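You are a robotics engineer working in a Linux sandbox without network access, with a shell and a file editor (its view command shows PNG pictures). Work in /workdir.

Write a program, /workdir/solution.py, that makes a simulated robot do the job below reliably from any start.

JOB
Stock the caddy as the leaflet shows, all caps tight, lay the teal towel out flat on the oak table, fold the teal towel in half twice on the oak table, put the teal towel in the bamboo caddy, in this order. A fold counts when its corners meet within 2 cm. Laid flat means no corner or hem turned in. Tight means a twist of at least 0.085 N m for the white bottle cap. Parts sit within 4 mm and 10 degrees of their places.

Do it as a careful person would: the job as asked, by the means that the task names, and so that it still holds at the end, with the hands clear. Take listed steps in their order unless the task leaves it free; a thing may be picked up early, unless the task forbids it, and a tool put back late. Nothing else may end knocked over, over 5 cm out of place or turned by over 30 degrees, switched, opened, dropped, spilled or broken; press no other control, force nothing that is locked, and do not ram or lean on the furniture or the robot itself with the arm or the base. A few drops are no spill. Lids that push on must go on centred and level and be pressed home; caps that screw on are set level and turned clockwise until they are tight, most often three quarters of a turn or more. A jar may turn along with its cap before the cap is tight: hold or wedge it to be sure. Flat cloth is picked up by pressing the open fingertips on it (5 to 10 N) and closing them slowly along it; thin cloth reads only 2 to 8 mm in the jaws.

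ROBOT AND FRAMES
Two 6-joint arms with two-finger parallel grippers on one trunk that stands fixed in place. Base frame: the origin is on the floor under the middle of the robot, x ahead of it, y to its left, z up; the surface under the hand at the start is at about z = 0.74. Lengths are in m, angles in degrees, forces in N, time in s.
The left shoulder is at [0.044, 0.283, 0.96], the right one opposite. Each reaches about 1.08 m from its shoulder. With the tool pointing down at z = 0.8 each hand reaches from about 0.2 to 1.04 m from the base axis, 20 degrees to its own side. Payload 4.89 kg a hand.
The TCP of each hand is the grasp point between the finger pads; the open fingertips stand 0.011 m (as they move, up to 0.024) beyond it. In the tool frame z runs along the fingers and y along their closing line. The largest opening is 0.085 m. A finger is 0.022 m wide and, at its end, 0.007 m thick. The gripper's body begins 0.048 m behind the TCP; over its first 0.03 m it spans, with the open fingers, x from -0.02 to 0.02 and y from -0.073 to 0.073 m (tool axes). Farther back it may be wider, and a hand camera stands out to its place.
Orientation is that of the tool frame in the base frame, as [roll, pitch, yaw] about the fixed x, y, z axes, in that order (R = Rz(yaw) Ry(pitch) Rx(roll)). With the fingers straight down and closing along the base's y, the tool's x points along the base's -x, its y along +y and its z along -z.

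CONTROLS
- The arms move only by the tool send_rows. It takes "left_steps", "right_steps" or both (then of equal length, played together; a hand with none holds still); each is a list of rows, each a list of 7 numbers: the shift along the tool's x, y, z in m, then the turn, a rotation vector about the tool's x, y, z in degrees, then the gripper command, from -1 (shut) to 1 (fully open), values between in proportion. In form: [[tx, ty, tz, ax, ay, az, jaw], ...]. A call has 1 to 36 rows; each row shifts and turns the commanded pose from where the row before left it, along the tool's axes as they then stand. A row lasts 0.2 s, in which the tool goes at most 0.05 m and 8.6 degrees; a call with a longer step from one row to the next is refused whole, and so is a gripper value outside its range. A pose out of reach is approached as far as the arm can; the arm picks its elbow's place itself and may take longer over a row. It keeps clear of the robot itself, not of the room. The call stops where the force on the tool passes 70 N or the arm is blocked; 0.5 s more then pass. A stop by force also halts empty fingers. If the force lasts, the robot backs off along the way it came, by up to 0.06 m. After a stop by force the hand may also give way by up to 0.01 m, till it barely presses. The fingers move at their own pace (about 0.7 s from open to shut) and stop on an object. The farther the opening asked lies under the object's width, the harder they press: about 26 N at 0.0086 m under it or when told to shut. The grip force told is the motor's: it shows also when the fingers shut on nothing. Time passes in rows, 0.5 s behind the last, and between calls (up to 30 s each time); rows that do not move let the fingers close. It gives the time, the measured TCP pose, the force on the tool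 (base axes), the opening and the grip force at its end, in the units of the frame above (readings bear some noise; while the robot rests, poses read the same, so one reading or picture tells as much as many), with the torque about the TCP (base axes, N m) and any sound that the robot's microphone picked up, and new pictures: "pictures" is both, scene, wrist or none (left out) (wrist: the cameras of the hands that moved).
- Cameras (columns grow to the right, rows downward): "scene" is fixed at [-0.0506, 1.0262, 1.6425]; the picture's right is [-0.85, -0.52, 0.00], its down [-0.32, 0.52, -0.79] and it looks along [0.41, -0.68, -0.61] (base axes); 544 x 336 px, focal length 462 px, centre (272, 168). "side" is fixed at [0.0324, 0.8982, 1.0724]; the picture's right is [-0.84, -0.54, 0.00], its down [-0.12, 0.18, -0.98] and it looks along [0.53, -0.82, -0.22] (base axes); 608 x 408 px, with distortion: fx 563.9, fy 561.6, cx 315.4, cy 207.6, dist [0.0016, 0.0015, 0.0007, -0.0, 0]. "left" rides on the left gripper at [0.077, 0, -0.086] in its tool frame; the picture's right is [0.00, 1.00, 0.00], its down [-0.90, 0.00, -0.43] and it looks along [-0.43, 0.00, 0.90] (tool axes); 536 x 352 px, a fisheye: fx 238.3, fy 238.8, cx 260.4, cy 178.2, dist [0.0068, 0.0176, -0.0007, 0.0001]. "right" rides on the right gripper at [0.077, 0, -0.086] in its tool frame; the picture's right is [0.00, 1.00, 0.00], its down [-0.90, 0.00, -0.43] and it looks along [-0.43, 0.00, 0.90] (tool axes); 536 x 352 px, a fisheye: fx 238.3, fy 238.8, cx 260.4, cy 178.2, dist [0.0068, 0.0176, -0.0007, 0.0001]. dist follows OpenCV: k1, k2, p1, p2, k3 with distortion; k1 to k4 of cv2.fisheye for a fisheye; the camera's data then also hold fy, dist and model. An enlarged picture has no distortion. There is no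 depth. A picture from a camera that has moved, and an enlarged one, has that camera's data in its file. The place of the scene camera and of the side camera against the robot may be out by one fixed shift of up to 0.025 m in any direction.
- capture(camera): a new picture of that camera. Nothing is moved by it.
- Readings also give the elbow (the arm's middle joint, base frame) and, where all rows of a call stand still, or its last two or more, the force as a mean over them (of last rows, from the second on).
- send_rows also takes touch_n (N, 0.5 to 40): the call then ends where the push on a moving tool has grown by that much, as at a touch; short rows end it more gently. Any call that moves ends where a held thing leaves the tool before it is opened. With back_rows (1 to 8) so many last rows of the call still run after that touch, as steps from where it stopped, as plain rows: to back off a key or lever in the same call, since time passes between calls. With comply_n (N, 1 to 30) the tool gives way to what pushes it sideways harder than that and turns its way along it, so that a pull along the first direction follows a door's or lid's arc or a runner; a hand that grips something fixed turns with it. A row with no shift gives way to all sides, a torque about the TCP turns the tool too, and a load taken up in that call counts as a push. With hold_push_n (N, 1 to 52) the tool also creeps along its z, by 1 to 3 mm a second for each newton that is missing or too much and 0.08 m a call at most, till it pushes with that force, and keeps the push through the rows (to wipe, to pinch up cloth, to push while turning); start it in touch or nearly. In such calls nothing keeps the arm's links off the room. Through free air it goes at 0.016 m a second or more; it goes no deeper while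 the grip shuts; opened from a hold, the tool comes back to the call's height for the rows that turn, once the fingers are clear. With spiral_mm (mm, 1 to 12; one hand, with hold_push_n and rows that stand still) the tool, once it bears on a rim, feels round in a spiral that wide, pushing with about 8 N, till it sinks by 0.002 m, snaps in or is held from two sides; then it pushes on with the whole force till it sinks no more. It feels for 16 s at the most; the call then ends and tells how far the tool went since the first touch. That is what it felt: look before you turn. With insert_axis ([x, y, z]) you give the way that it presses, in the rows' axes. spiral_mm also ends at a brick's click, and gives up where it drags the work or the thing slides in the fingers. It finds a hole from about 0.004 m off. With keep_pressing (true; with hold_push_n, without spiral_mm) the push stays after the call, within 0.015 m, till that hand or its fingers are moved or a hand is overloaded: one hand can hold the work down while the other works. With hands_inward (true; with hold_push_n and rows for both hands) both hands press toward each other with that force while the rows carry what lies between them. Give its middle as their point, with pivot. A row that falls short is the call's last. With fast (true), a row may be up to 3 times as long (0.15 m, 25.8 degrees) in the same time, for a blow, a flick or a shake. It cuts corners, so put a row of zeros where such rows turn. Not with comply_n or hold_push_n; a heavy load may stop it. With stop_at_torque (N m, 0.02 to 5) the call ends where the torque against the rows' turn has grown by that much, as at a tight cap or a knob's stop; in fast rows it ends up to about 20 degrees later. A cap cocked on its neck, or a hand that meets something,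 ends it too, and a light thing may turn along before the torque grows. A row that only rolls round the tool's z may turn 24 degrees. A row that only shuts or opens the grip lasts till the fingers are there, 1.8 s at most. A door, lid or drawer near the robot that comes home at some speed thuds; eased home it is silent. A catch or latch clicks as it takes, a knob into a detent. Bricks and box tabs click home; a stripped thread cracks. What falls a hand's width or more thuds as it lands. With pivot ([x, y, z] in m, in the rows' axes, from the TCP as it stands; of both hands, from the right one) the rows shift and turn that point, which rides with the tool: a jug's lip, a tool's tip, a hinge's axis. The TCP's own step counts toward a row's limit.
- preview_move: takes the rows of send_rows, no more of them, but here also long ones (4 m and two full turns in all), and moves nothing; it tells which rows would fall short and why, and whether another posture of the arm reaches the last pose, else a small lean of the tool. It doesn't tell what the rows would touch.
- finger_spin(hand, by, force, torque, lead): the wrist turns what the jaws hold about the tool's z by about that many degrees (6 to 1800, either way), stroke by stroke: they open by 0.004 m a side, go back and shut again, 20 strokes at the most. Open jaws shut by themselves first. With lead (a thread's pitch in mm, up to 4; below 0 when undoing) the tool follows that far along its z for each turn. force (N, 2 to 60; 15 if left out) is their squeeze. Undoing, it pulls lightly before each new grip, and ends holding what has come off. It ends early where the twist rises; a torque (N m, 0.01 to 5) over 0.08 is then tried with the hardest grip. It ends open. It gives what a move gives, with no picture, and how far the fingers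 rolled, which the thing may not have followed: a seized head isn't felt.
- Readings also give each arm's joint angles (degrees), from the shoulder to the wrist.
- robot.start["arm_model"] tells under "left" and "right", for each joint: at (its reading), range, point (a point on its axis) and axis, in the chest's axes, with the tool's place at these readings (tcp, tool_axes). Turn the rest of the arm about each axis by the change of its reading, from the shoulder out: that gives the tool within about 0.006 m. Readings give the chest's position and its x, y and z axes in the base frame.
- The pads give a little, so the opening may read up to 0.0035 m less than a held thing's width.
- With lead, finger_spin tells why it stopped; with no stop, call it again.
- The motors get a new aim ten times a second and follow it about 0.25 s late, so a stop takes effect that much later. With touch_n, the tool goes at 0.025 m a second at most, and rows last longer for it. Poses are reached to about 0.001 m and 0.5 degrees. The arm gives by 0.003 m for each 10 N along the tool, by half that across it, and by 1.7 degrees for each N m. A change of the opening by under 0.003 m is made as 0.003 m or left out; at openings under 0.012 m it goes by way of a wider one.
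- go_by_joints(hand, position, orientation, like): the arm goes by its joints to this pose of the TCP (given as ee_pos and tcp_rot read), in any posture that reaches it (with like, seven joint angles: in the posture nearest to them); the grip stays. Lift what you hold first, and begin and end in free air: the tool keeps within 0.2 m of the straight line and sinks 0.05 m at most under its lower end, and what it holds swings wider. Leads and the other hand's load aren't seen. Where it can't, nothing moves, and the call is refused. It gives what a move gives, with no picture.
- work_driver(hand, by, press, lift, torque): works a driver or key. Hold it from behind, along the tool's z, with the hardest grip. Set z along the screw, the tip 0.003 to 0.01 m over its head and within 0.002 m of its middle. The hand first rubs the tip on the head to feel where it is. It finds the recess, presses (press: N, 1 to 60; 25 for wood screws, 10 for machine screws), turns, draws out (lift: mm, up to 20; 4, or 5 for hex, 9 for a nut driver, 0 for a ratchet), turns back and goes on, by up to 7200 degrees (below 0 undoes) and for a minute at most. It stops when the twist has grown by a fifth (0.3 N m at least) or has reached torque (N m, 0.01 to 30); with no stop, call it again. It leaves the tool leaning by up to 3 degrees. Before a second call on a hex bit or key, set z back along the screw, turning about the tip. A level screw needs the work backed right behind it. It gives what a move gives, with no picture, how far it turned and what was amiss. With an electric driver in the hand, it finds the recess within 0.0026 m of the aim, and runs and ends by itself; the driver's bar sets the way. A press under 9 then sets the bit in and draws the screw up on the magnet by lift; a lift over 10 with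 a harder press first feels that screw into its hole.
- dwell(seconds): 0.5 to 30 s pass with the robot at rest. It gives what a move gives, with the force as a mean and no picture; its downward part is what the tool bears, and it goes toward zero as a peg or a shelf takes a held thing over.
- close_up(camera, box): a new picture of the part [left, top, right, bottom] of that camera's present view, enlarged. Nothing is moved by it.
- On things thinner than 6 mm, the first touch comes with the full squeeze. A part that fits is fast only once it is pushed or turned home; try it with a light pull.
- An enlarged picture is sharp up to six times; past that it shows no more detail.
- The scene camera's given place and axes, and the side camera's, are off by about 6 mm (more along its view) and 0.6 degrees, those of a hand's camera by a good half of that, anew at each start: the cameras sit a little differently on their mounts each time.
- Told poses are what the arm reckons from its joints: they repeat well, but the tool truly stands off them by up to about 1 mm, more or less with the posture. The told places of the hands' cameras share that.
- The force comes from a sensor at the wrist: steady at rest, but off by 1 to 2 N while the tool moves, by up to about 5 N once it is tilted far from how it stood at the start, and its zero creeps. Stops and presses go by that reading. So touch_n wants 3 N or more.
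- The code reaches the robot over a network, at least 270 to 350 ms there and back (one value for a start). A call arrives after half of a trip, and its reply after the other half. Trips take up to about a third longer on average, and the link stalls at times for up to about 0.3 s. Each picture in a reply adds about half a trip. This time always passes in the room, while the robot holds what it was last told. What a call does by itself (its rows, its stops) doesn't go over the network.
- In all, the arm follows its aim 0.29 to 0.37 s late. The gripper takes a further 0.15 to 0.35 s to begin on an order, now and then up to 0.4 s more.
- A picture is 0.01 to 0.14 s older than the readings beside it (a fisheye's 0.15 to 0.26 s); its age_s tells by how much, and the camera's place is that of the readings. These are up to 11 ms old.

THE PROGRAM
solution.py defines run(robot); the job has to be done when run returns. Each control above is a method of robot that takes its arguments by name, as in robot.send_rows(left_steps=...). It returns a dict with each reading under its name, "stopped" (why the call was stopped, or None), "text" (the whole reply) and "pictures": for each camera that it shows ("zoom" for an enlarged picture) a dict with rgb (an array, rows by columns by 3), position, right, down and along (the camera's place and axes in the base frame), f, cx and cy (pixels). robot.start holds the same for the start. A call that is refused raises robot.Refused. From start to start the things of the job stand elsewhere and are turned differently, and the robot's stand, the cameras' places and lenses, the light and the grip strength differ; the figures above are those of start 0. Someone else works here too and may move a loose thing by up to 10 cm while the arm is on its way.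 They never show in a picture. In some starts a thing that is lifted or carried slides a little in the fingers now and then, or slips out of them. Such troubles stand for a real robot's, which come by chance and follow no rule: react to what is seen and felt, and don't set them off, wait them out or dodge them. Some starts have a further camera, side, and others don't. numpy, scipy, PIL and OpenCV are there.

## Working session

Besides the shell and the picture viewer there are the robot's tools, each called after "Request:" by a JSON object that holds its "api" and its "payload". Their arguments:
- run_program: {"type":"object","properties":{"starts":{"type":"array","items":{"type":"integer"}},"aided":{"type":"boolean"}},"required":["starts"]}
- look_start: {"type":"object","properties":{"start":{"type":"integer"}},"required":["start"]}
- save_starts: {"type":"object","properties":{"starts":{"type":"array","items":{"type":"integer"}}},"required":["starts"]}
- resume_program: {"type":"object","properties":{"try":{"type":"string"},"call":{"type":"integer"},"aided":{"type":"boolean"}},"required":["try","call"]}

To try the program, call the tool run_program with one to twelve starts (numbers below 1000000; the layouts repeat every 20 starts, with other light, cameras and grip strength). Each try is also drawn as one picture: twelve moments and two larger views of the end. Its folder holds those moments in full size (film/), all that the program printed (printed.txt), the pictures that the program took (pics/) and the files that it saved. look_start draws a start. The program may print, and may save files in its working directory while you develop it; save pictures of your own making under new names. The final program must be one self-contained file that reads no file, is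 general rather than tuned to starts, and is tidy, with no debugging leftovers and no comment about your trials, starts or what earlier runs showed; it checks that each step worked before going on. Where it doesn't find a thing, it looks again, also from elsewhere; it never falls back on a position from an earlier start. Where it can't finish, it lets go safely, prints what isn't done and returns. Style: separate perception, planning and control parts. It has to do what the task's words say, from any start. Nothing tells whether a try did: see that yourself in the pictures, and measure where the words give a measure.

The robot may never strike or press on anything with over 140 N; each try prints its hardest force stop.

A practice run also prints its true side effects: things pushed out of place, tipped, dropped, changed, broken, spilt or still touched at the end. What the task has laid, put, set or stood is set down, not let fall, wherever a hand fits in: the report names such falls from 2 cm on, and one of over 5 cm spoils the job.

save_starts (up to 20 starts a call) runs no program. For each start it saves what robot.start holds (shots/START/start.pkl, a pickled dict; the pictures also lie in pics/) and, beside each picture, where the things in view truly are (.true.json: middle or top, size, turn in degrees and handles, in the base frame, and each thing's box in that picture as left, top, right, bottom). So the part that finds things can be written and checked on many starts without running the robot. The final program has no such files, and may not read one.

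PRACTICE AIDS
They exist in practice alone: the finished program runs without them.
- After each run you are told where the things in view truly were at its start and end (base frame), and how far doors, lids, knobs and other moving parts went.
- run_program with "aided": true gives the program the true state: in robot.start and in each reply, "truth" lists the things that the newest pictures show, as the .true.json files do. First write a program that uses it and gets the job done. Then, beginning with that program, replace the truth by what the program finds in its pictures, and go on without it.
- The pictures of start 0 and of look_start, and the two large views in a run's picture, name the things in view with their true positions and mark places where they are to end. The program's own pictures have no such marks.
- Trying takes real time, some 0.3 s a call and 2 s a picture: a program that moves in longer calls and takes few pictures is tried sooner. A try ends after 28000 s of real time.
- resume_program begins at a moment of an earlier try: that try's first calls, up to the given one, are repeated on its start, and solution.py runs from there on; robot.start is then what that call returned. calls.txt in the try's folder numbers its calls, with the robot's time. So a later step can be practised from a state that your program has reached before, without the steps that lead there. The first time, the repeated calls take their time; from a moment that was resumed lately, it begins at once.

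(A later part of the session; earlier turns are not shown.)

```bash
cd /workdir; cat src/f_plan.py src/g_towel.py
```

```text
# ======================================================================================
# Planning: the parts
# ======================================================================================

SIDES = {"left": 1, "right": -1}
SHOULDERS = {hand: vec(0.06, 0.42 * side) for hand, side in SIDES.items()}   # the arms' upright axes
SHOULDER_Z = 0.96
TRAVEL_Z = TABLE_Z + 0.17   # the empty hand clears everything on and in the caddy


def wrist_joints(hand, position, axes):
    """Where the wrist's first two joints lie in the arm's upright plane, as (outward, upward) from the shoulder."""
    wrist = position - 0.242 * axes[:, 2]
    offset = wrist[:2] - SHOULDERS[hand]
    outward = heading(bearing(offset) + SIDES[hand] * np.degrees(np.arcsin(min(0.134 / np.linalg.norm(offset), 1))))
    second = vec(offset @ outward, wrist[2] - SHOULDER_Z)
    return np.array([second + 0.1 * unit(vec(axes[2, 2], -axes[:2, 2] @ outward)), second])


def reach_margin(hand, position, axes):
    """How far the arm is from being stretched out in this pose."""
    return 0.816 - np.linalg.norm(wrist_joints(hand, position, axes)[0])


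@dataclass
class Scene:
    """What is known of the table. `feet` holds the parts that are not in the hand."""
    caddy: Caddy
    table: TableMap = None
    towel: np.ndarray = None
    first_views: list = None
    feet: dict = field(default_factory=dict)

    def others(self, *parts):
        return [(part, foot) for part, foot in self.feet.items() if part not in parts]

    def in_caddy(self, part):
        return part in self.feet and self.caddy.gap(self.feet[part][:2]) == 0

    def home(self, part):
        """Where the part's foot belongs."""
        body, seat = SEATS.get(part, (part, 0))
        return vec(self.caddy.pocket(body), CADDY_FLOOR_Z + seat)

    def is_taken(self, point):
        """Whether the point lies well within one of the parts."""
        return any(dist(point[:2], foot[:2]) < part.radius and point[2] < foot[2] + part.height - 0.009
                   for part, foot in self.others())

    def clearance(self, points, skip=()):
        """The least gap between the points and the things, all but the parts in `skip`."""
        xy, z = points[..., :2], points[..., 2]
        grid = self.table.grid
        over_clutter = (z - grid.read(self.table.heights, xy)) / 3
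        gaps = [np.hypot(self.caddy.gap(xy) + self.caddy.within_tray(xy), np.maximum(z - CADDY_TOP_Z, 0)),
                np.maximum(grid.read(self.table.thing_gap, xy), over_clutter)]
        for part, foot in self.others(*skip):
            aside = dist(xy, foot[:2]) - part.radius
            gaps.append(np.hypot(np.maximum(aside, 0), np.maximum(z - foot[2] - part.height, 0)))
        return np.min(gaps)


def hand_points(opening):
    """Points on the outside of the fingers, the gripper's body and the camera, in the tool's frame."""
    half, tip = opening / 2, tip_length(opening)
    knuckle = max(0.062, half + 0.031)
    sections = [(0.011, half + 0.008, tip), (0.011, half + 0.012, tip - 0.02), (0.013, half + 0.018, tip - 0.04),
                (0.02, knuckle, -0.048), (0.02, knuckle, -0.078), (0.02, 0.03, -0.05), (0.04, 0.04, -0.09),
                (0.05, 0.05, -0.14), (0.05, 0.05, -0.2), (0.06, 0.06, -0.29)]
    points = [(sx * x, sy * y, z) for x, y, z in sections for sx in (-1, 0, 1) for sy in (-1, 1)]
    points += [(x, y, -0.068) for x in (0.05, 0.075, 0.10) for y in (-0.025, 0, 0.025)]
    return np.array(points)


def approach_opening(part):
    return min(part.grip_width + 0.024, 0.084)


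def grasp_pose(part, foot, yaw, pitch):
    """The tool's pose whose pads meet the part where an upright hand's would."""
    axes = downward(yaw, pitch)
    pad = tip_length(part.grip_width) - 0.008
    lift = part.grip_height - pad + 0.008 * np.sin(np.radians(pitch))
    return foot + vec(0, 0, lift) - pad * axes[:, 2], axes


def grasp_options(scene, part, foot, pitch):
    """Yaws at which to take the part with this pitch, the roomiest and handiest first."""
    points = hand_points(approach_opening(part))
    handy = bearing(foot[:2] - SHOULDERS["left"]) if pitch else 0.0
    options = []
    for yaw in np.arange(-120, 121, 7.5):
        position, axes = grasp_pose(part, foot, yaw, pitch)
        room = scene.clearance(position + points @ axes.T, skip=(part,))
        if room > 0.002 and abs(wrap(yaw - handy)) <= (60 if pitch else 120):
            options.append((min(room, 0.022) - 0.006 * abs(wrap(yaw - handy)) / 90, yaw))
    return [yaw for _, yaw in sorted(options, reverse=True)]


def placing_yaw(scene, hold, foot, skip=()):
    """The yaw at which the hand has the most room to set the held part down there and let go."""
    points = hand_points(hold.part.grip_width + 0.014)

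    def merit(yaw):
        position, axes = hold.pose_for(foot, yaw)
        return min(scene.clearance(position + points @ axes.T, skip), 0.022) - 0.002 * abs(yaw) / 90

    yaws = wrap(scene.caddy.yaw + np.arange(0, 360, 90.0))
    return max(yaws[np.abs(yaws) < 125], key=merit)


def carrying_path(scene, hold, start, goal):
    """Poses that bring the held part from one pose to over another, rising only as things on the way demand."""
    cloud = np.vstack([hand_points(hold.part.grip_width), hold.points])
    stations = np.linspace(*(vec(position, yaw_of(axes), pitch_of(axes)) for position, axes in (start, goal)), 25)
    heights = []
    for x, y, _, yaw, pitch in stations:
        points = cloud @ downward(yaw, pitch).T + (x, y, 0)
        levels = TABLE_Z - points[:, 2].min() + np.arange(0.015, 0.141, 0.005)
        clear = (z for z in levels if scene.clearance(points + (0, 0, z - 0.008)) >= 0.0145)   # it may slide down
        heights.append(next(clear, levels[-1]))
    heights = np.maximum.accumulate(ndimage.maximum_filter1d(heights, 9))
    heights = np.maximum(heights, np.maximum(stations[:, 2], stations[0, 2]) + 0.015)
    return [(vec(x, y, z), downward(yaw, pitch)) for (x, y, _, yaw, pitch), z in zip(stations[::4], heights[::4])]


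def spare_place(scene, part, near, room=0.05):
    """A place on the table with this much room round it, within the left hand's reach, to set the part down."""
    grid = scene.table.grid
    gaps = [scene.table.thing_gap, scene.table.edge_gap + room - 0.05, scene.caddy.gap(grid.xy),
            dist(grid.xy, scene.towel) + room - 0.22]
    gaps += [dist(grid.xy, foot[:2]) - other.radius for other, foot in scene.others(part)]
    reach = dist(grid.xy, SHOULDERS["left"])
    merit = np.minimum(np.min(gaps, axis=0) - part.radius, room) - 0.05 * dist(grid.xy, near[:2])
    merit[(reach < 0.33) | (reach > 0.76) | (grid.xy[..., 0] < 0.36)] = -1
    return at_height(grid.xy.reshape(-1, 2)[merit.argmax()], TABLE_Z)


def jamming_path(caddy, position, axes, lean):
    """Poses that tip the gripped bottle toward the tray, over the rim of its foot, which slides back a little."""
    toward = -caddy.axes[0]
    rim = vec(position[:2] + BOTTLE.radius * toward, CADDY_FLOOR_Z)
    return [(rim + tip @ (position - rim) - vec(0.0022 * toward, 0), tip @ axes)
            for tip in (leaned(toward, lean / 2), leaned(toward, lean))]


# ======================================================================================
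# Planning: standing a fallen part up again
# ======================================================================================

PITCHES = (-40, 45)   # between these the camera stays off the table


def wrist_is_high(position, axes):
    """Whether the links of the left wrist stay over the tallest of the parts."""
    return SHOULDER_Z + wrist_joints("left", position, axes)[:, 1].min() > TABLE_Z + 0.175


def circling_poses(scene, middle):
    """Poses from which the camera sees a place aslant, from several sides."""
    poses = [(vec(middle[:2] - 0.04 * heading(yaw), TRAVEL_Z), downward(yaw)) for yaw in (-125, -45, 45, 125)]
    return [(position, axes) for position, axes in poses
            if scene.clearance(position + hand_points(0.085) @ axes.T) > 0.01]


def righting_grasps(scene, part, lie):
    """Ways to take a fallen part across its middle, as (pose, hold, tilt with which it can then be set down).

    Those that stand it up at once come first; the others turn it by what they can.
    """
    level = abs(lie.axis[2]) > 0.98
    yaws = np.arange(-150, 151, 15.0) if level else wrap(bearing(lie.axis) + vec(0, 180))
    options = []
    for yaw, pitch in itertools.product(yaws[np.abs(yaws) < 165], np.arange(-30, 46, 15)):
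        axes = downward(yaw, pitch)
        upright = wrap(pitch - bearing(vec(lie.axis[2], lie.axis[:2] @ heading(yaw))))
        tilt = next(tilt for tilt in (0, 90, -90, 180) if PITCHES[0] - 8 < wrap(upright + tilt) < PITCHES[1] + 8)
        for depth in (0.010, 0.007, 0.004, 0.001):
            position = lie.middle + (depth - tip_length(part.grip_width)) * axes[:, 2]
            points = position + np.vstack([hand_points(part.grip_width + gap) for gap in (0, 0.008, 0.016)]) @ axes.T
            room, headroom = scene.clearance(points), scene.caddy.headroom(points)
            if room > 0.001 + abs(pitch) / 15000 and headroom > 0.001 and wrist_is_high(position, axes):
                foot = (lie.middle - position) @ axes - part.height / 2 * downward(0, upright)[2]
                merit = min(room, 0.012) + depth - (abs(pitch) + abs(yaw) / 10) / 9000 - abs(tilt) / 900
                options.append((merit, (position, axes), Hold(part, foot, upright), tilt))
                break
    return [option[1:] for option in sorted(options, key=lambda option: -option[0])]


def setting_down_poses(scene, hold, tilt, spot):
    """Poses that set the held part down with this tilt, and leave room to take it again leaning, the best first."""
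    pitch = np.clip(wrap(hold.pitch + tilt), *PITCHES)
    middle, options = hold.foot + hold.part.height / 2 * downward(0, hold.pitch)[2], []
    for yaw in np.arange(-157.5, 158, 15):
        axes, next_yaw = downward(yaw, pitch), wrap(yaw + 180 * (tilt < 0))
        position = vec(spot[:2] - (axes @ middle)[:2], TABLE_Z - (hold.points @ axes[2]).min())
        poses = [(position, axes)] + [(position, downward(next_yaw, PITCHES[1]))] * (tilt != 0)
        if abs(next_yaw) < 150 and all(wrist_is_high(*pose) for pose in poses):
            hand = hand_points(hold.part.grip_width + 0.016)
            room = min(scene.clearance(position + hand @ axes.T) for position, axes in poses)
            reach = min(reach_margin("left", *pose) for pose in poses)
            options.append((min(room, 0.03) + min(reach, 0.06) - abs(yaw) / 30000, poses[0]))
    return [pose for _, pose in sorted(options, key=lambda option: -option[0])]
# ======================================================================================
# Planning: the towel
# ======================================================================================

HEM_INSET, SIDE_INSET = 0.020, 0.022   # of a pinch from a corner's two hems
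HEM_SPAN = TOWEL_SIDE - 2 * SIDE_INSET

# Ways of the fingertips that hold a hem: (distance along the way, height over the table). The sheet is
# tilted before it is lowered, so that its free hem trails behind instead of tucking under.
TRAIL = [(-0.05, 0.285), (-0.02, 0.268), (0.03, 0.258), (0.08, 0.235)]   # from where the free hem comes to lie
LAY_OUT = TRAIL + [(0.14, 0.185), (0.21, 0.11), (0.26, 0.05), (0.285, 0.014)]

# The first fold: the towel is lifted by its middle line and laid down doubled, the crease leading.
LAY_DOUBLED = [(-0.15, 0.15), (-0.13, 0.135), (-0.09, 0.12), (-0.05, 0.095), (-0.015, 0.055), (0.005, 0.025),
               (0.045, 0.02)]
# The second fold's outer layer falls short of its inner one. Turned jaws skew the first fold to share that out.
CREASE_TWIST = 15
END_INSET = 0.025            # of the second fold's pinch from the strip's end
LANDING = (0.050, 0.003)     # where that pinch is let go: short of the other end, and toward the open side
# The second fold's arc: (share of the way, height of the fingertips, lean of the tool).
ARC_UP = [(0.06, 0.025, 0), (0.18, 0.055, 5), (0.38, 0.10, 20)]
ARC_DOWN = [(0.58, 0.115, 35), (0.8, 0.08, 50), (1.0, 0.03, 50)]
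# The folded towel's way into the tray, with the second crease leading and the loose corners trailing:
# (distance still to go, height over the tray's floor, backward lean of the tool).
INTO_TRAY = [(0.085, 0.14, 0), (0.085, 0.095, 0), (0.05, 0.072, 5), (0.02, 0.055, 10), (0.005, 0.04, 10), (0, 0.022, 0)]


@dataclass
class Pinch:
    point: np.ndarray
    yaw: float
    opening: float = 0.04
    push: float = 6.0
    lean: float = 0.0   # along the closing line

    @property
    def axes(self):
        return leaned(heading(self.yaw + 90), self.lean) @ downward(self.yaw)


@dataclass
class Hem:
    """A stretch of the outline between two corners that looks like one of the towel's hems."""
    points: tuple    # where to pinch it: at its start and at its end, going anticlockwise
    normals: tuple   # outward, at those places
    doubt: float

    @property
    def outward(self):
        return left_of(unit(self.points[0] - self.points[1]))


def fingertips_at(xy, height, axes):
    """The tool's pose whose shut fingertips stand at this place and height over the table."""
    return vec(xy, TABLE_Z + height) - tip_length(0) * axes[:, 2], axes


def work_spot(scene):
    """The middle of the flat towel: clear of everything, and as near the robot and its middle as may be."""
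    table, grid = scene.table, scene.table.grid
    side = round(TOWEL_SIDE / grid.cell) + 1
    parts = np.min([dist(grid.xy, foot[:2]) - part.radius for part, foot in scene.others()], axis=0)
    gaps = (table.thing_gap, 0.07, 1), (scene.caddy.gap(grid.xy), 0.07, 1), (parts, 0.14, 1), (table.edge_gap, 0.03, 2)
    x, y = np.moveaxis(grid.xy, -1, 0)
    merit = sum(weight * np.minimum(ndimage.minimum_filter(gap, side), enough) for gap, enough, weight in gaps)
    merit -= 0.4 * np.abs(x - 0.50) + 0.2 * np.abs(y + 0.1)
    merit[(y > 0) | (x < 0.49)] = -np.inf
    return grid.xy.reshape(-1, 2)[merit.argmax()]


def corner_pinch(outline, corner, way):
    """Where to pinch a corner across the hem that leaves it this way round, and that hem's outward normal."""
    along = fitted_line(outline.stretch(corner.index, 0.006 * way, 0.05 * way))[1]
    outward = -way * left_of(along)
    return corner.point + SIDE_INSET * along - HEM_INSET * outward, outward


def find_hems(outline):
    bend, hems = np.abs(outline.turning(0, 0.02)), []
    for start, end in itertools.permutations(outline.corners, 2):
        steps = (end.index - start.index) % len(bend)
        length = steps * outline.spacing
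        if dist(start.point, end.point) > 0.14 and length < 0.45:
            kink = max(0, bend[(start.index + np.arange(12, steps - 11)) % len(bend)].max() - 20) / 60
            better, worse = sorted((start.doubt, end.doubt))
            doubt = (max(0, 0.275 - length) / 0.1 + max(0, length - 0.31) / 0.05 + kink
                     + min(better, 1.2) + 0.7 * min(worse, 1.2))
            hems.append(Hem(*zip(corner_pinch(outline, start, 1), corner_pinch(outline, end, -1)), doubt))
    return hems


def has_room(scene, hand, poses, opening, room):
    """Whether the hand reaches these poses and has this much room in them."""
    return all(reach_margin(hand, position, axes) > 0.01
               and scene.clearance(position + hand_points(opening) @ axes.T) > room for position, axes in poses)


def can_pinch(scene, hand, pinch):
    poses = [fingertips_at(pinch.point, height, pinch.axes) for height in (0.0, 0.1)]
    return (scene.table.grid.read(scene.table.edge_gap, pinch.point) > 0
            and has_room(scene, hand, poses, pinch.opening, 0.008))


def way_out(position, axes, back):
    """Poses that draw the fingers back out of the cloth while the hand begins to right itself, then raise it."""
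    clear, upright = position - back * axes[:, 2], downward(yaw_of(axes))
    righting = Rotation.from_matrix(upright @ axes.T).as_rotvec(degrees=True)
    return [(clear, turn(righting, 0.2) @ axes), (clear + vec(0, 0, 0.06), upright)]


def hem_pinches(hem, way):
    """Both hands' pinches for laying the towel with this hem ahead (way 1) or nearest (way -1).

    The hands are turned so that their cameras face away from one another.
    """
    swing = wrap(bearing(vec(way, 0)) - bearing(hem.outward))
    pinches = {}
    for hand, side in SIDES.items():
        end = int(side * way > 0)
        yaw = -90 * side - swing + np.clip(wrap(bearing(hem.normals[end]) - bearing(hem.outward)), -45, 45)
        pinches[hand] = Pinch(hem.points[end], np.clip(yaw, -160, 155))
    return pinches, swing


def spreading_options(scene, outline, tried):
    """Hems that both hands can take, as (cost, pinches, way); places pinched in vain cost more."""
    options = []
    for hem, way in itertools.product(find_hems(outline), (-1, 1)):
        pinches, swing = hem_pinches(hem, way)
        if abs(swing) < 105 and all(can_pinch(scene, hand, pinch) for hand, pinch in pinches.items()):
            repeats = sum(dist(point, place) < 0.04 for point in hem.points for place in tried)
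            options.append((hem.doubt + 0.4 * abs(swing) / 90 + 0.3 * repeats, pinches, way))
    return sorted(options, key=lambda option: option[0])


def pulling_options(scene, outline, direction, tried):
    """Corners by which the right hand can pull the towel this way, the foremost first."""
    options = []
    for corner, way in itertools.product(outline.corners, (-1, 1)):
        point, outward = corner_pinch(outline, corner, way)
        pinch = Pinch(point, wrap(bearing(outward) - 90 - 45, 180) + 45)
        if can_pinch(scene, "right", pinch):
            repeats = sum(dist(point, place) < 0.02 for place in tried)
            lead = (corner.point - outline.middle) @ direction
            options.append((min(corner.doubt, 1.2) - 12 * lead + 0.3 * abs(outward @ direction) + 0.7 * repeats, pinch))
    return [pinch for _, pinch in sorted(options, key=lambda option: option[0])]


def hem_poses(middle, height, span, yaw=0.0):
    """Both hands' poses that hold a hem level about this middle; they lean outward where they must to reach."""
    for lean in range(0, 41, 5):
        poses = {hand: fingertips_at(middle + side * span / 2 * heading(yaw + 90), height,
                                     leaned(vec(-1, 0), lean) @ downward(yaw - 90 * side))
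                 for hand, side in SIDES.items()}
        if all(reach_margin(hand, *pose) > 0.03 for hand, pose in poses.items()):
            break
    return poses


def hem_path(origin, way, stations, span):
    poses = [hem_poses(origin + vec(way * along, 0), height, span) for along, height in stations]
    return {hand: [pose[hand] for pose in poses] for hand in SIDES}


def crease_pinches(corners):
    """Both hands' pinches at the middles of the flat towel's left and right hems."""
    left, right = (corners[half].mean(0) for half in np.argsort(-corners[:, 1]).reshape(2, 2))
    along = unit(left - right)
    return {hand: Pinch(middle - side * SIDE_INSET * along, bearing(along) - 90 - 90 * side + CREASE_TWIST, 0.042, 8)
            for (hand, side), middle in zip(SIDES.items(), (left, right))}


def doubling_path(place, span, lean):
    """Both hands' ways that lay the doubled towel down."""
    return {hand: [fingertips_at(place + vec(along, side * span / 2), height,
                                 leaned(vec(1, 0), lean) @ downward(-90 * side)) for along, height in LAY_DOUBLED]
            for hand, side in SIDES.items()}


def arc_path(start, end, stations):
    way = unit(end - start)
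    return [fingertips_at(start + share * (end - start), height, leaned(way, lean) @ downward(bearing(way) - 90))
            for share, height, lean in stations]


def end_pinch(box, push):
    """How to take the strip's right end. The outer finger dips onto the table, so that it sweeps both layers in."""
    way = fold_way(box)
    return Pinch(box[2:].mean(0) + END_INSET * way, bearing(way) - 90, 0.054, push, lean=-6)


def landing(end, way):
    return end - LANDING[0] * way + LANDING[1] * left_of(way)


def folding_place(scene, spot):
    """Where to lay the doubled towel down, and how far the hands lean ahead for that.

    A strong lean keeps the upper layer from sliding out over the lower. The place is the nearest to the spot that
    leaves reach and room for it, and for the second fold.
    """
    table, swept = scene.table, Grid((-0.14, -0.15), (0.06, 0.15), 0.05).xy

    def is_free(place):
        return (table.grid.read(np.minimum(table.thing_gap - 0.03, table.edge_gap), place + swept).min() > 0
                and scene.caddy.gap(place + swept).min() > 0.03)

    def can_fold(place, lean):
        ends = [(hand, poses[-1], 0.03) for hand, poses in doubling_path(place, HEM_SPAN, lean).items()]
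        ends.append(("right", arc_path(place - (0.01, 0.125), place + (-0.01, 0.1), ARC_DOWN)[-1], 0.07))
        return all(has_room(scene, hand, [end] + way_out(*end, back), 0.03, 0.018) for hand, end, back in ends)

    shifts = sorted(Grid((-0.07, -0.06), (0, 0.04), 0.01).xy.reshape(-1, 2), key=np.linalg.norm)
    options = itertools.product(range(45, 0, -5), filter(is_free, spot + shifts))
    return next(((place, lean) for lean, place in options if can_fold(place, lean)), (spot, 0))


def bundle_pinch(box, push):
    """How to take the twice folded towel: toward its second crease, closing along that fold's way."""
    way = fold_way(box)
    return Pinch(box[2:].mean(0) + 0.054 * way + 0.015 * left_of(way), bearing(way) - 90, 0.07, push)


def tray_path(caddy):
    """Poses that lay the hanging bundle down in the tray, its open side away from the pockets."""
    end, back = caddy.place(TRAY[0] + vec(-0.015, -0.021)), caddy.axes[1]
    floor = CADDY_FLOOR_Z - TABLE_Z
    return [fingertips_at(end + to_go * back, floor + height, leaned(back, lean) @ downward(caddy.yaw))
            for to_go, height, lean in INTO_TRAY]


def rescue_pinch(scene, outline):
    """Where to take a towel that lies in or on the caddy: on level ground, in its middle, clear of the parts."""
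    caddy = scene.caddy
    in_tray = np.abs((outline.inner - caddy.place(TRAY[0])) @ caddy.axes.T).max(1) < TRAY[1][0] - 0.04
    level = outline.inner[in_tray | (caddy.gap(outline.inner) > 0.04)]
    axes = downward(wrap(caddy.yaw, 180))
    for point in level[np.argsort(dist(level, outline.middle))]:
        if scene.clearance(fingertips_at(point, 0.04, axes)[0] + hand_points(0.05) @ axes.T) > 0.006:
            return Pinch(point, yaw_of(axes), 0.05, 14)
    raise Setback("the towel cannot be pinched where it lies")
```

```bash
cd /workdir; cat runs/062_start150/printed.txt | head -30; echo ----; cat runs/062_start141/printed.txt; echo ---; cat runs/062_start140/printed.txt | head -30; cat dev/dbg.py; cat dev/redo.py; cat lg.sh st.sh
```

```text
setback: forced redo folded towel in the tray
setback: the towel is not in the fingers
setback: the towel is not in the fingers
setback: the towel is not in the fingers
setback: the towel is not in the fingers
setback: the towel is not in the fingers
setback: the towel is not in the fingers
setback: the towel is not in the fingers
setback: the towel is not in the fingers
setback: the towel is not in the fingers
setback: the towel is not in the fingers
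setback: the towel is not in the fingers
setback: the towel is not in the fingers
setback: the towel is not in the fingers
setback: the towel is not in the fingers
setback: the towel is not in the fingers
setback: the towel is not in the fingers
setback: the towel is not in the fingers
setback: the towel is not in the fingers
setback: the towel is not in the fingers
setback: the towel is not in the fingers
setback: the towel is not in the fingers
setback: the towel is not in the fingers
setback: the towel is not in the fingers
setback: the towel did not come to lie flat
setback: the towel is not in the fingers
setback: the towel is not in the fingers
setback: the towel is not in the fingers
setback: the towel is not in the fingers
setback: the towel is not in the fingers
----
setback: forced redo folded towel in the tray
setback: the towel is not in the fingers
setback: a pose was out of reach
setback: a pose was out of reach
setback: stopped in row 2 (left hand): the force on the tool passed its limit at 70 N (the readings are from after the stop) (hand on the other arm); the commanded pose is now the measured one
done
---
setback: stopped in row 11 (left hand): the held thing left the tool; the commanded pose is now the measured one
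setback: a fallen part is out of reach, or hemmed in
setback: a fallen part is out of reach, or hemmed in
setback: a fallen part is out of reach, or hemmed in
setback: a fallen part is out of reach, or hemmed in
setback: a fallen part is out of reach, or hemmed in
not done: stock the caddy; lay the towel flat, fold it twice and put it in the caddy (a fallen part is out of reach, or hemmed in)
import builtins, time as _time, pickle as _pickle
np.set_printoptions(precision=4, suppress=True, linewidth=200)
_LOG=[None]; _TRUTH={}; _VIEWS=[]; _T0=_time.time()
_N={'brush':'face brush','jar':'cotton pad jar','bottle':'micellar water bottle','cover':'brush cover','lid':'bamboo jar lid','cap':'white bottle cap'}
def log(*a):
    if _LOG[0] is None: _LOG[0]=open('log.txt','a')
    builtins.print(*a,file=_LOG[0],flush=True)
def print(*a): log('PRINT',*a); builtins.print(*a)
class _Robot:
    def __init__(s,r): s.r=r; s.start=r.start; s.Refused=r.Refused; s.n=0; s._truth(r.start)
    def _truth(s,rep):
        for t in rep.get('truth',[]) or []: _TRUTH[t['name']+('_top' if 'top' in t else '')]=t
    def __getattr__(s,name):
        def call(**k):
            rep=getattr(s.r,name)(**k); s.n+=1; s._truth(rep)
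            if name=='preview_move':
                if 'fall short' in rep['text']: log(s.n,'preview',rep['text'][:160].replace('\n',' '))
            elif name=='capture': log(s.n,'look',k['camera'])
            elif name!='close_up':
                hs=[h for h in('left','right') if h+'_steps' in k or k.get('hand')==h]
                o=' '.join(f'{a}={v}' for a,v in k.items() if 'steps' not in a and a!='pictures')
                log(s.n,'t%.0f'%rep['t'],*[f"{h[0]} {np.array(rep[h+'_ee_pos'])} y{wrap(rep[h+'_tcp_rot'][2]-180):.0f} F{rep[h+'_ft_force']} T{rep[h+'_wrist_torque'][2]} w{rep[h+'_grip_width']} g{rep[h+'_gripper_force']}" for h in hs],o,'STOP:'+rep['stopped'][:110] if rep['stopped'] else '',
                    *[l[:150] for l in rep['text'].split('\n') if l and not l.startswith(('left','right','t:','chest','stopped'))])
            return rep
        return call
def _wrap(owner,name,after=None,before=None):
    f=getattr(owner,name) if isinstance(owner,type) else globals()[name]
    def g(*a,**k):
        if before: before(*a,**k)
        r=f(*a,**k)
        if after: after(r,*a,**k)
        return r
    setattr(owner,name,g) if isinstance(owner,type) else globals().__setitem__(name,g)
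def _tp(part):
    t=_TRUTH.get(_N[part.name]); return (np.array(t['centre']),t['tilt']) if t else (np.zeros(3),0)
def _keep(r,rig,hand): _VIEWS.append((rig.robot.n,hand,r.picture,r.tool_pos,r.tool_rot,r.opening,r.mount.lever,r.mount.error.copy(),list(rig.state.get('truth',[]) or [])))
_wrap(Rig,'look',_keep)
def _hold(r,view,part,foot):
    c,tilt=_tp(part); log('   SLIDE',part.name,'%.1f'%(1000*r),'true off',((foot+vec(0,0,part.height/2)-c)*1000).round(1),tilt)
_wrap(None,'slide_in_jaws',_hold)
_wrap(Stocker,'twist_cap',lambda r,s,z,lean:(log('   TWIST',lean,r),_rel(r,s)),before=lambda s,*a:_rel(0,s))
def _refit(r,s,view,part,*a):
    f=s.scene.feet[part]; log('   PART',part.name,f,'moved %.4f'%r,'err',((f-_tp(part)[0])[:2]*1000).round(1),'like',likeness(view,part,f,s.scene.others(part)))
_wrap(Stocker,'refit_part',_refit)
def _cad(r,views,*a,**k):
    t=_TRUTH.get('bamboo caddy',dict(centre=[0,0,0],yaw=0)); log('   CADDY err',((r[0].middle-t['centre'][:2])*1000).round(1),'%.1f'%wrap(r[0].yaw-90-t['yaw']),'share %.2f'%r[1],(views[0].mount.error*1000).round(1) if k.get('calibrate') else '')
_wrap(None,'fit_caddy',_cad)
def _sp(r,views,part,*a,**k): log('   SEARCH',part.name,len(views),[('%.2f'%m,f[:2].round(3).tolist()) for m,f in r[:2]])
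_wrap(None,'search_part',_sp)
def _fp(r,views,part,foot,window,standing=()):
    if foot[2]>TABLE_Z+0.005: log('   INCADDY',part.name,r,'err',((r-_tp(part)[0])[:2]*1000).round(1),'like',likeness(views[0],part,r,standing))
_wrap(None,'fit_part',_fp)
def _rel(r,s):
    s.rig.look('left'); b,c=[_TRUTH.get(_N[k],dict(yaw=0,foot_top_z=0)) for k in('bottle','cap')]; log('   CAPREL',b['yaw'],wrap(c['yaw']-b['yaw']),c['foot_top_z'])
for _n in('stand','push_on','screw_on','recover','set_aside'): _wrap(Stocker,_n,before=lambda s,*a,_n=_n:log('==',_n,*[p.name for p in a]))
_wrap(Stocker,'press_top',lambda r,*a:log('   PROUD %.4f'%r))
_wrap(Stocker,'choose_grasp',lambda r,*a:log('   GRASP',r))
_wrap(None,'carrying_path',lambda r,sc,h,*a:log('   CARRY',[round(1000*((p+h.points@ax.T)[:,2].min()-TABLE_Z)) for p,ax in r]))
def _lie(r,views,part,middle,*a):
    c,t=_tp(part); log('   LIE',part.name,len(views),'guess',_mm(middle-c),'err',_mm(r[0].middle-c),'tilt %.0f/%d'%(r[0].tilt,t),'m %.2f'%r[1],c,'az %.0f'%bearing(r[0].axis))
_wrap(None,'fit_lie',_lie)
_wrap(None,'righting_grasps',lambda r,*a:log('   RIGHTING',len(r),[(round(yaw_of(p[1])),round(pitch_of(p[1])),t) for p,h,t in r[:4]]))
_wrap(None,'setting_down_poses',lambda r,*a:log('   SETDOWN',a[-1],[(round(yaw_of(p[1])),round(pitch_of(p[1]))) for p in r[:4]]))
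_wrap(Stocker,'retrieve',lambda r,s,p:log('   RETRIEVED',p.name,s.scene.feet[p],_tp(p)),before=lambda s,p:log('== retrieve',p.name))
def _tc():
    t=_TRUTH.get('teal towel'); return (np.array(t['own_corners']),t['lies_open']) if t else (np.zeros((4,3)),0)
_PIC=[]
def _outl(r,o,view,middle,half,z):
    c,lo=_tc(); g=Grid.around(middle,min(half,0.27),0.0015); im=np.ascontiguousarray(view.sample(at_height(g.xy,z))[::-1,::-1].clip(0,255).astype(np.uint8))
    h=min(half,0.27); px=lambda p:(int(round((middle[1]+h-p[1])/0.0015)),int(round((middle[0]+h-p[0])/0.0015)))
    for p in c: cv2.circle(im,px(p),2,(255,255,0),-1)
    for k in o.corners: cv2.putText(im,'%.1f'%k.doubt,px(k.point),0,0.4,(0,0,0),1)
    cv2.putText(im,'%.2f/%.2f'%(o.area/0.09,lo),(4,14),0,0.5,(255,255,255),1)
    _PIC.append((im,px)); cv2.imwrite('o%02d.png'%len(_PIC),im[...,::-1])
    log('   OUTLINE',len(_PIC),'area %.3f'%(o.area/0.09),'open',lo,'whole',o.whole,'flat',o.flat_corners() is not None,c.tolist())
_wrap(Outline,'__init__',_outl)
def _pin(s,pinches,*a,**k):
    if not _PIC: return
    im,px=_PIC[-1]
    for h,p in pinches.items():
        d=p.opening/2*heading(p.yaw+90); cv2.line(im,px(p.point-d),px(p.point+d),(255,0,0) if h=='right' else (0,0,255),2)
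    cv2.imwrite('o%02d.png'%len(_PIC),im[...,::-1])
_wrap(TowelHandler,'pinch',before=_pin)
for _n in('pull','spread','recover','fold_first','fold_second','stow','fetch','shake_out'):
    if hasattr(TowelHandler,_n): _wrap(TowelHandler,_n,before=lambda s,*a,_n=_n:log('==',_n,a[-1] if _n in('pull','spread') else ''))
def _spread(c): return max(dist(a[:2],b[:2]) for a in c for b in c)
_mm=lambda x:str((np.array(x)*1000).round().astype(int).tolist()).replace(' ','')
_H=[None]
_wrap(TowelHandler,'__init__',lambda r,s,*a:_H.__setitem__(0,s))
def _fits(r,f,o,b):
    s=_H[0]; c,_=_tc(); sides=dist(b,np.roll(b,-1,0)); tail=['box',_mm(sides),'f%.2f r%.3f'%(o.area/sides[::2].mean()/sides[1::2].mean(),o.roughness),'ok' if r else 'NO']
    if f is STRIP:
        L,R=c[_ID[:2]],c[_ID[2:]]; tag='FOLD1'; log('  ',tag,'L',_mm(L[1]-L[0]),'R',_mm(R[1]-R[0]),*tail)
    else:
        tag='FOLD2' if f is SQUARE else 'STOW'; c=c[np.array(_ID)[[0,1,3,2]]]; way=unit(b[0]+b[1]-b[2]-b[3])
        log('  ',tag,'spread %.0f/%.0f'%(1000*_spread(c),1000*max(dist(a,b) for a in c for b in c)),_mm(np.c_[(c[1:,:2]-c[0,:2])@np.array([-left_of(way),way]).T,c[1:,2]-c[0,2]]),*tail,
            *(['mid',_mm((b.mean(0)-s.scene.caddy.place(TRAY[0]))@s.scene.caddy.axes.T)] if tag!='FOLD2' else []))
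    _zoom(s,b,tag)
_wrap(Fold,'fits',_fits)
def _pl(r,s,hand,pinch,layers,*a): log('   LAYERS',layers,r,_W[0],a)
_W=[0]; _wrap(TowelHandler,'pinch',lambda r,s,p,*a,**k:_W.__setitem__(0,[(s.rig.width(h),s.rig.squeeze(h)) for h in p])); _wrap(TowelHandler,'pinch_layers',_pl)
def _hang(r,s,hands):
    if _HANG[0] and s.rig.position('left')[2]>TABLE_Z+0.15:
        _HANG[0]=0; s.rig.look('right'); c,_=_tc(); L,R=c[_ID[:2]],c[_ID[2:]]; log('   HANG',_mm(c[_ID,2]-TABLE_Z))
def _pinched(r,s,p,*a,**k):
    if _HANG[0] and len(p)==2:
        o=[]
        for h,ids in(('left',_ID[:2]),('right',_ID[2:])):
            v=s.rig.look(h); c,_=_tc(); o.append(_mm(c[ids,0]-s.rig.position(h)[0]))
        log('   PINCHED',*o,_W[0],'regrip',_RG[0]); _RG[0]=0
_RG=[0]; _wrap(Rig,'grip',lambda r,s,h,o,**k:_RG.__setitem__(0,_RG[0]+(o==0.02)*(_HANG[0])))
_HANG=[0];  _wrap(TowelHandler,'fold_first',before=lambda *a:_HANG.__setitem__(0,1))
def _zoom(s,b,tag):
    v=_LAST[0]; p=v.project(at_height(b,TABLE_Z+0.015)); lo=np.maximum(p.min(0)-15,0); hi=np.minimum(p.max(0)+15,(535,351))
    try: z=s.rig.robot.close_up(camera=_CAM[0],box=[int(x) for x in(*lo,*hi)])['pictures']['zoom']
    except Exception as e: log('zoom',e); return
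    cv2.imwrite('z%s_%d.png'%(tag,len(_PIC)),z['rgb'][...,::-1]); _VIEWS.append((s.rig.robot.n,'zoom'+tag,z,v.tool_pos,v.tool_rot,v.opening,v.mount.lever,v.mount.error.copy(),list(_TRUTH.values())))
_LAST=[None]; _ID=[0,1,2,3]
def _ids(s,seen):
    c,_=_tc(); log('   FLAT err',_mm([p-c[dist(c[:,:2],p).argmin(),:2] for p in seen]),'sides',_mm(dist(seen,np.roll(seen,-1,0)))); o=np.argsort(-c[:,1]).reshape(2,2); _ID[:]=[int(k) for h in o for k in h[np.argsort(-c[h,0])]]
_wrap(TowelHandler,'fold_first',before=_ids)
_CAM=['right']; _wrap(Rig,'look',lambda r,rig,h:(_LAST.__setitem__(0,r),_CAM.__setitem__(0,h)))
_wrap(None,'corner_near',lambda r,v,e,*a:log('   CORNER',r,'vs expected',((r-e)*1000).round(),'vs true',min((((r-c[:2])*1000).round().tolist() for c in _tc()[0]),key=np.linalg.norm)))
_wrap(None,'folding_place',lambda r,sc,s:log('   FOLDLEAN',r[0]-s,r[1]))
_wrap(None,'work_spot',lambda r,*a:log('   SPOT',r))
_wrap(None,'spreading_options',lambda r,*a:log('   OPTS',[('%.2f'%c,w) for c,p,w in r[:4]]))
_wrap(None,'corner_gap',lambda r,*a:log('   GAUGE %.1f'%(1000*r)))
_CL=[1,None]
def _clear(rig,paths,*a,**k):
    if _H[0] is None: return
    sc=_H[0].scene
    for h,ps in paths.items():
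        p0,ax=rig.position(h),rig.axes(h)
        for p,a_ in ps:
            p=p0 if p is None else p; ax=ax if a_ is None else a_
            for t in(0.5,1):
                pts=p0+t*(p-p0)+hand_points(rig.aims[h])@ax.T
                c=min(np.hypot(np.maximum(dist(pts[:,:2],f[:2])-q.radius,0),np.maximum(pts[:,2]-f[2]-q.height,0)).min() for q,f in sc.others())
                if c<_CL[0]: _CL[:]=[c,(rig.robot.n,h,p.round(3))]
            p0=p
_wrap(Rig,'try_move',before=_clear)
_run=run
def run(robot):
    try: _run(_Robot(robot))
    except Exception:
        import traceback; log(traceback.format_exc()); builtins.print(traceback.format_exc()[-300:])
    finally:
        _pickle.dump(_VIEWS,open('views.pkl','wb')); log('   CLEAR %.3f'%_CL[0],_CL[1]); log('real %.0f s'%(_time.time()-_T0))
        for k,t in _TRUTH.items():
            if k in _N.values(): log('END',k,t['centre'],t['tilt'],t['foot_top_z'])
_FORCED=[0]; _insp=TowelHandler.inspect
def _inspect(s,fold,*a):
    box=_insp(s,fold,*a)
    pick=STOWED if int(s.rig.robot.start['left_ee_pos'][0]*1e4)%3 else SQUARE
    if fold is pick and not _FORCED[0]:
        _FORCED[0]=1; raise Setback('forced redo '+fold.name)
    return box
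TowelHandler.inspect=_inspect
#!/bin/bash
# lg.sh RUN_START [from to width]
f=$1; [ -f "$f" ] || f=$(ls -d runs/*_start$1* | tail -1)/log.txt
sed -E 's/ +/ /g; s/STOP:stopped in row ([0-9]+) \((left|right) hand\): the force on the tool ch[^;]*/TOUCH/; s/np.float64//g; s/array//g; s/(\.[0-9]{4})[0-9]+/\1/g; s/hold_push_n/push/; s/touch_n/tch/' "$f" | sed -n "${2:-1},${3:-\$}p" | cut -c1-${4:-170}
#!/bin/bash
# st.sh RUN pattern width
for d in runs/$1_start*; do echo "${d#*_start}: $(grep -c '== spread\|== pull' $d/log.txt) moves"; grep -E "${2:-FOLD|STOW|PRINT|Error}" $d/log.txt | sed -E 's/ +/ /g' | cut -c1-${3:-200}; done
```

```bash
cd /workdir; ./st.sh 062 'FOLD[12]|STOW|GAUGE' 150 | head -150
```

```text
140: 0 moves
141: 8 moves
 FOLD1 L [0,8,7] R [-2,8,5] box [142,304,149,298] f1.00 r0.011 ok
 FOLD2 spread 12/19 [[-1,8,5],[-8,9,10],[-8,6,16]] box [146,145,145,147] f1.00 r0.017 ok
 GAUGE 7.0
 STOW spread 21/22 [[7,6,5],[-12,3,6],[-10,-6,14]] box [151,150,139,149] f1.00 r0.016 ok mid [-2,1]
 GAUGE 7.2
 FOLD1 L [6,6,7] R [8,5,2] box [146,301,144,301] f1.00 r0.014 ok
 FOLD2 spread 13/15 [[6,5,6],[6,7,11],[-3,-3,14]] box [145,150,150,148] f0.99 r0.012 ok
 GAUGE 14.9
 STOW spread 11/16 [[7,8,6],[6,8,12],[1,0,15]] box [151,153,147,145] f0.99 r0.015 ok mid [1,-1]
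 GAUGE 10.6
143: 20 moves
 FOLD1 L [-7,12,4] R [-10,12,12] box [150,305,148,300] f1.00 r0.009 ok
 FOLD2 spread 17/24 [[-7,12,3],[-7,15,10],[3,12,20]] box [145,152,148,141] f0.99 r0.011 ok
 GAUGE 31.6
 FOLD1 L [-6,5,8] R [-2,4,6] box [149,298,148,299] f1.00 r0.010 ok
 FOLD2 spread 10/19 [[-6,4,6],[-4,4,12],[-8,-5,17]] box [142,149,145,147] f0.99 r0.013 ok
 GAUGE 7.3
 STOW spread 14/19 [[-3,10,7],[-4,12,12],[-4,-2,18]] box [144,157,142,146] f0.99 r0.012 ok mid [-2,-1]
 GAUGE 11.0
 FOLD1 L [2,6,6] R [3,4,5] box [143,301,143,299] f1.00 r0.010 ok
 FOLD2 spread 47/69 [[2,6,7],[1,5,14],[9,-40,55]] box [139,151,146,147] f0.99 r0.073 NO
 FOLD1 L [1,9,6] R [-7,5,3] box [146,301,150,296] f1.00 r0.010 ok
 FOLD2 spread 11/20 [[0,9,6],[1,11,12],[5,6,18]] box [136,150,149,146] f0.99 r0.011 ok
 GAUGE 13.0
 STOW spread 10/18 [[-8,1,6],[-10,3,12],[-3,-3,18]] box [145,146,141,149] f1.00 r0.011 ok mid [-2,-3]
 GAUGE 4.1
149: 23 moves
 FOLD1 L [-3,7,9] R [2,5,6] box [143,304,144,297] f1.00 r0.010 ok
 FOLD2 spread 61/79 [[-3,7,7],[-4,5,12],[3,-54,57]] box [139,148,149,149] f0.99 r0.058 NO
 FOLD1 L [-9,8,5] R [-4,4,3] box [148,301,148,296] f1.00 r0.010 ok
 FOLD2 spread 24/27 [[-9,4,6],[-8,7,17],[-7,-17,20]] box [147,159,144,144] f0.99 r0.011 ok
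 GAUGE 22.5
 FOLD1 L [-10,8,4] R [-7,5,4] box [150,300,149,296] f1.00 r0.010 ok
 FOLD2 spread 13/22 [[-10,8,5],[-11,6,14],[-8,-2,20]] box [146,148,145,147] f0.99 r0.012 ok
 GAUGE 6.1
 STOW spread 13/22 [[-7,6,6],[-12,6,14],[-6,-3,21]] box [149,150,141,146] f0.99 r0.011 ok mid [0,6]
 GAUGE 10.0
 FOLD1 L [-3,9,5] R [-5,8,5] box [146,303,148,299] f1.00 r0.010 ok
 FOLD1 L [-3,5,5] R [-14,0,2] box [145,283,149,291] f1.00 r0.014 ok
 FOLD2 spread 24/25 [[-3,1,5],[-7,10,16],[-4,-14,20]] box [149,163,141,142] f0.99 r0.011 ok
 GAUGE 23.5
 FOLD1 L [1,5,6] R [-6,3,5] box [143,300,150,298] f1.00 r0.010 ok
 FOLD2 spread 15/19 [[1,6,5],[-2,5,11],[-4,-8,17]] box [142,151,144,146] f0.99 r0.011 ok
 GAUGE 9.8
 STOW spread 12/18 [[1,7,6],[-3,7,11],[-2,-5,17]] box [146,151,140,145] f1.00 r0.010 ok mid [-1,-2]
 GAUGE 9.1
150: 3 moves
 FOLD1 L [5,7,3] R [6,8,12] box [144,303,144,298] f1.00 r0.009 ok
 FOLD2 spread 12/22 [[5,7,4],[4,11,9],[-1,0,22]] box [146,156,146,143] f0.99 r0.010 ok
 GAUGE 14.0
 STOW spread 16/26 [[-3,6,5],[-2,9,10],[-8,-6,24]] box [151,158,141,146] f0.99 r0.011 ok mid [0,3]
 GAUGE 13.4
152: 22 moves
 FOLD1 L [3,7,8] R [-4,4,6] box [146,303,150,296] f0.99 r0.013 ok
 FOLD2 spread 10/17 [[2,7,5],[1,9,11],[1,-1,17]] box [139,153,146,145] f0.99 r0.013 ok
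 GAUGE 12.5
 STOW spread 10/19 [[3,7,6],[1,8,12],[4,-2,18]] box [146,151,142,144] f1.00 r0.011 ok mid [0,-1]
 GAUGE 8.1
 FOLD1 L [-3,7,6] R [1,3,5] box [144,300,147,297] f1.00 r0.013 ok
 FOLD2 spread 52/74 [[-3,7,6],[-6,6,15],[4,-45,58]] box [141,152,144,146] f0.99 r0.055 NO
 FOLD1 L [1,6,12] R [3,14,18] box [147,303,147,295] f0.99 r0.013 ok
 FOLD2 spread 10/19 [[0,7,6],[1,10,11],[-1,0,19]] box [141,155,145,144] f1.00 r0.014 ok
 GAUGE 13.0
 STOW spread 16/20 [[-4,6,6],[-2,10,11],[-7,-5,18]] box [149,159,140,142] f1.00 r0.011 ok mid [-1,8]
 GAUGE 14.6
153: 16 moves
 FOLD1 L [7,5,10] R [5,4,7] box [146,301,143,297] f1.00 r0.009 ok
 FOLD2 spread 16/20 [[6,6,6],[1,8,12],[-7,-4,18]] box [147,155,145,146] f0.99 r0.009 ok
 GAUGE 15.3
 STOW spread 15/18 [[7,8,7],[3,9,13],[-3,-3,18]] box [151,155,141,145] f0.99 r0.014 ok mid [-1,3]
 GAUGE 13.9
 FOLD1 L [-3,5,6] R [1,7,11] box [143,300,145,295] f1.00 r0.009 ok
 FOLD2 spread 20/25 [[-2,5,6],[-9,-1,9],[-15,-9,17]] box [151,147,142,148] f0.99 r0.009 ok
 GAUGE 19.8
 FOLD1 L [7,10,3] R [3,9,5] box [145,304,145,296] f1.00 r0.009 ok
 FOLD2 spread 13/16 [[8,10,0],[6,12,6],[2,6,14]] box [149,157,149,142] f0.99 r0.009 ok
 GAUGE 18.0
 STOW spread 14/19 [[1,5,5],[4,9,10],[-4,-3,18]] box [153,157,146,140] f0.99 r0.014 ok mid [0,2]
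 GAUGE 15.5
155: 10 moves
 FOLD1 L [-2,8,6] R [0,4,6] box [143,301,147,295] f1.00 r0.010 ok
 FOLD2 spread 13/19 [[-2,8,6],[2,11,12],[-2,-1,19]] box [138,153,147,146] f1.00 r0.016 ok
 GAUGE 13.5
 FOLD1 L [5,10,5] R [-1,13,5] box [143,307,148,297] f1.00 r0.010 ok
 FOLD2 spread 12/23 [[6,9,6],[9,3,15],[12,-1,20]] box [147,149,143,143] f1.00 r0.011 ok
 GAUGE 10.4
 STOW spread 16/22 [[-2,8,6],[3,3,18],[1,-8,20]] box [149,152,143,146] f0.99 r0.011 ok mid [0,7]
 GAUGE 11.5
158: 10 moves
 FOLD1 L [6,10,-3] R [-8,11,4] box [143,305,150,299] f1.00 r0.010 ok
 FOLD2 spread 13/18 [[6,11,0],[-4,8,12],[4,6,17]] box [143,148,143,146] f1.00 r0.010 ok
 GAUGE 9.5
 FOLD1 L [-4,9,6] R [-5,5,1] box [148,301,148,300] f1.00 r0.010 ok
 FOLD2 spread 16/20 [[-4,7,5],[-8,13,14],[-5,-3,19]] box [148,158,146,143] f0.99 r0.009 ok
 GAUGE 14.0
 STOW spread 19/26 [[-12,2,5],[-16,4,14],[-14,-13,18]] box [150,153,140,146] f0.99 r0.008 ok mid [-3,4]
 GAUGE 15.5
159: 5 moves
 FOLD1 L [-2,5,13] R [1,2,6] box [144,299,146,297] f1.00 r0.012 ok
 FOLD2 spread 16/24 [[-4,6,7],[-11,9,12],[-15,-4,18]] box [152,154,143,147] f0.99 r0.013 ok
 GAUGE 13.1
 STOW spread 13/21 [[-4,7,7],[-8,9,13],[-11,-4,18]] box [154,152,141,141] f0.99 r0.013 ok mid [0,-1]
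 GAUGE 14.5
 FOLD1 L [-2,16,2] R [-12,15,6] box [150,312,146,301] f0.99 r0.012 ok
 FOLD2 spread 17/23 [[-3,13,4],[-8,4,10],[4,-2,20]] box [146,153,148,144] f0.99 r0.013 ok
 GAUGE 12.3
 STOW spread 19/24 [[-11,8,4],[-14,1,9],[-8,-10,19]] box [149,148,144,151] f0.99 r0.016 ok mid [-5,5]
 GAUGE 10.3
164: 8 moves
 FOLD1 L [2,6,5] R [8,5,6] box [143,300,144,298] f1.00 r0.012 ok
 FOLD2 spread 16/18 [[2,5,6],[4,9,11],[-6,-4,17]] box [149,156,147,145] f0.99 r0.012 ok
 GAUGE 16.6
 STOW spread 11/17 [[0,2,6],[5,8,9],[-1,-1,17]] box [149,150,147,142] f0.99 r0.013 ok mid [-1,2]
 GAUGE 13.8
 FOLD1 L [8,8,4] R [1,6,4] box [144,303,145,297] f1.00 r0.012 ok
 FOLD2 spread 12/16 [[8,6,5],[5,11,10],[3,0,16]] box [144,156,148,144] f0.99 r0.015 ok
 GAUGE 12.5
 STOW spread 9/18 [[5,5,4],[6,7,10],[7,-1,16]] box [146,148,146,144] f0.99 r0.014 ok mid [-2,3]
 GAUGE 7.7
177: 12 moves
 FOLD1 L [3,4,4] R [5,3,8] box [145,300,144,297] f1.00 r0.011 ok
 FOLD2 spread 16/21 [[4,5,4],[-1,5,9],[-7,-7,18]] box [147,151,146,145] f0.99 r0.023 ok
 GAUGE 14.3
 STOW spread 14/20 [[7,9,3],[1,8,10],[-1,-2,18]] box [150,151,146,143] f0.99 r0.013 ok mid [0,2]
 GAUGE 11.5
 FOLD1 L [7,11,7] R [-1,12,12] box [144,306,144,298] f1.00 r0.011 ok
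 FOLD2 spread 13/18 [[6,11,3],[1,11,9],[2,8,16]] box [146,152,147,146] f0.99 r0.011 ok
 GAUGE 17.0
 STOW spread 14/17 [[2,6,5],[2,11,10],[-1,-3,17]] box [150,153,142,141] f1.00 r0.012 ok mid [-2,5]
 GAUGE 16.4
```

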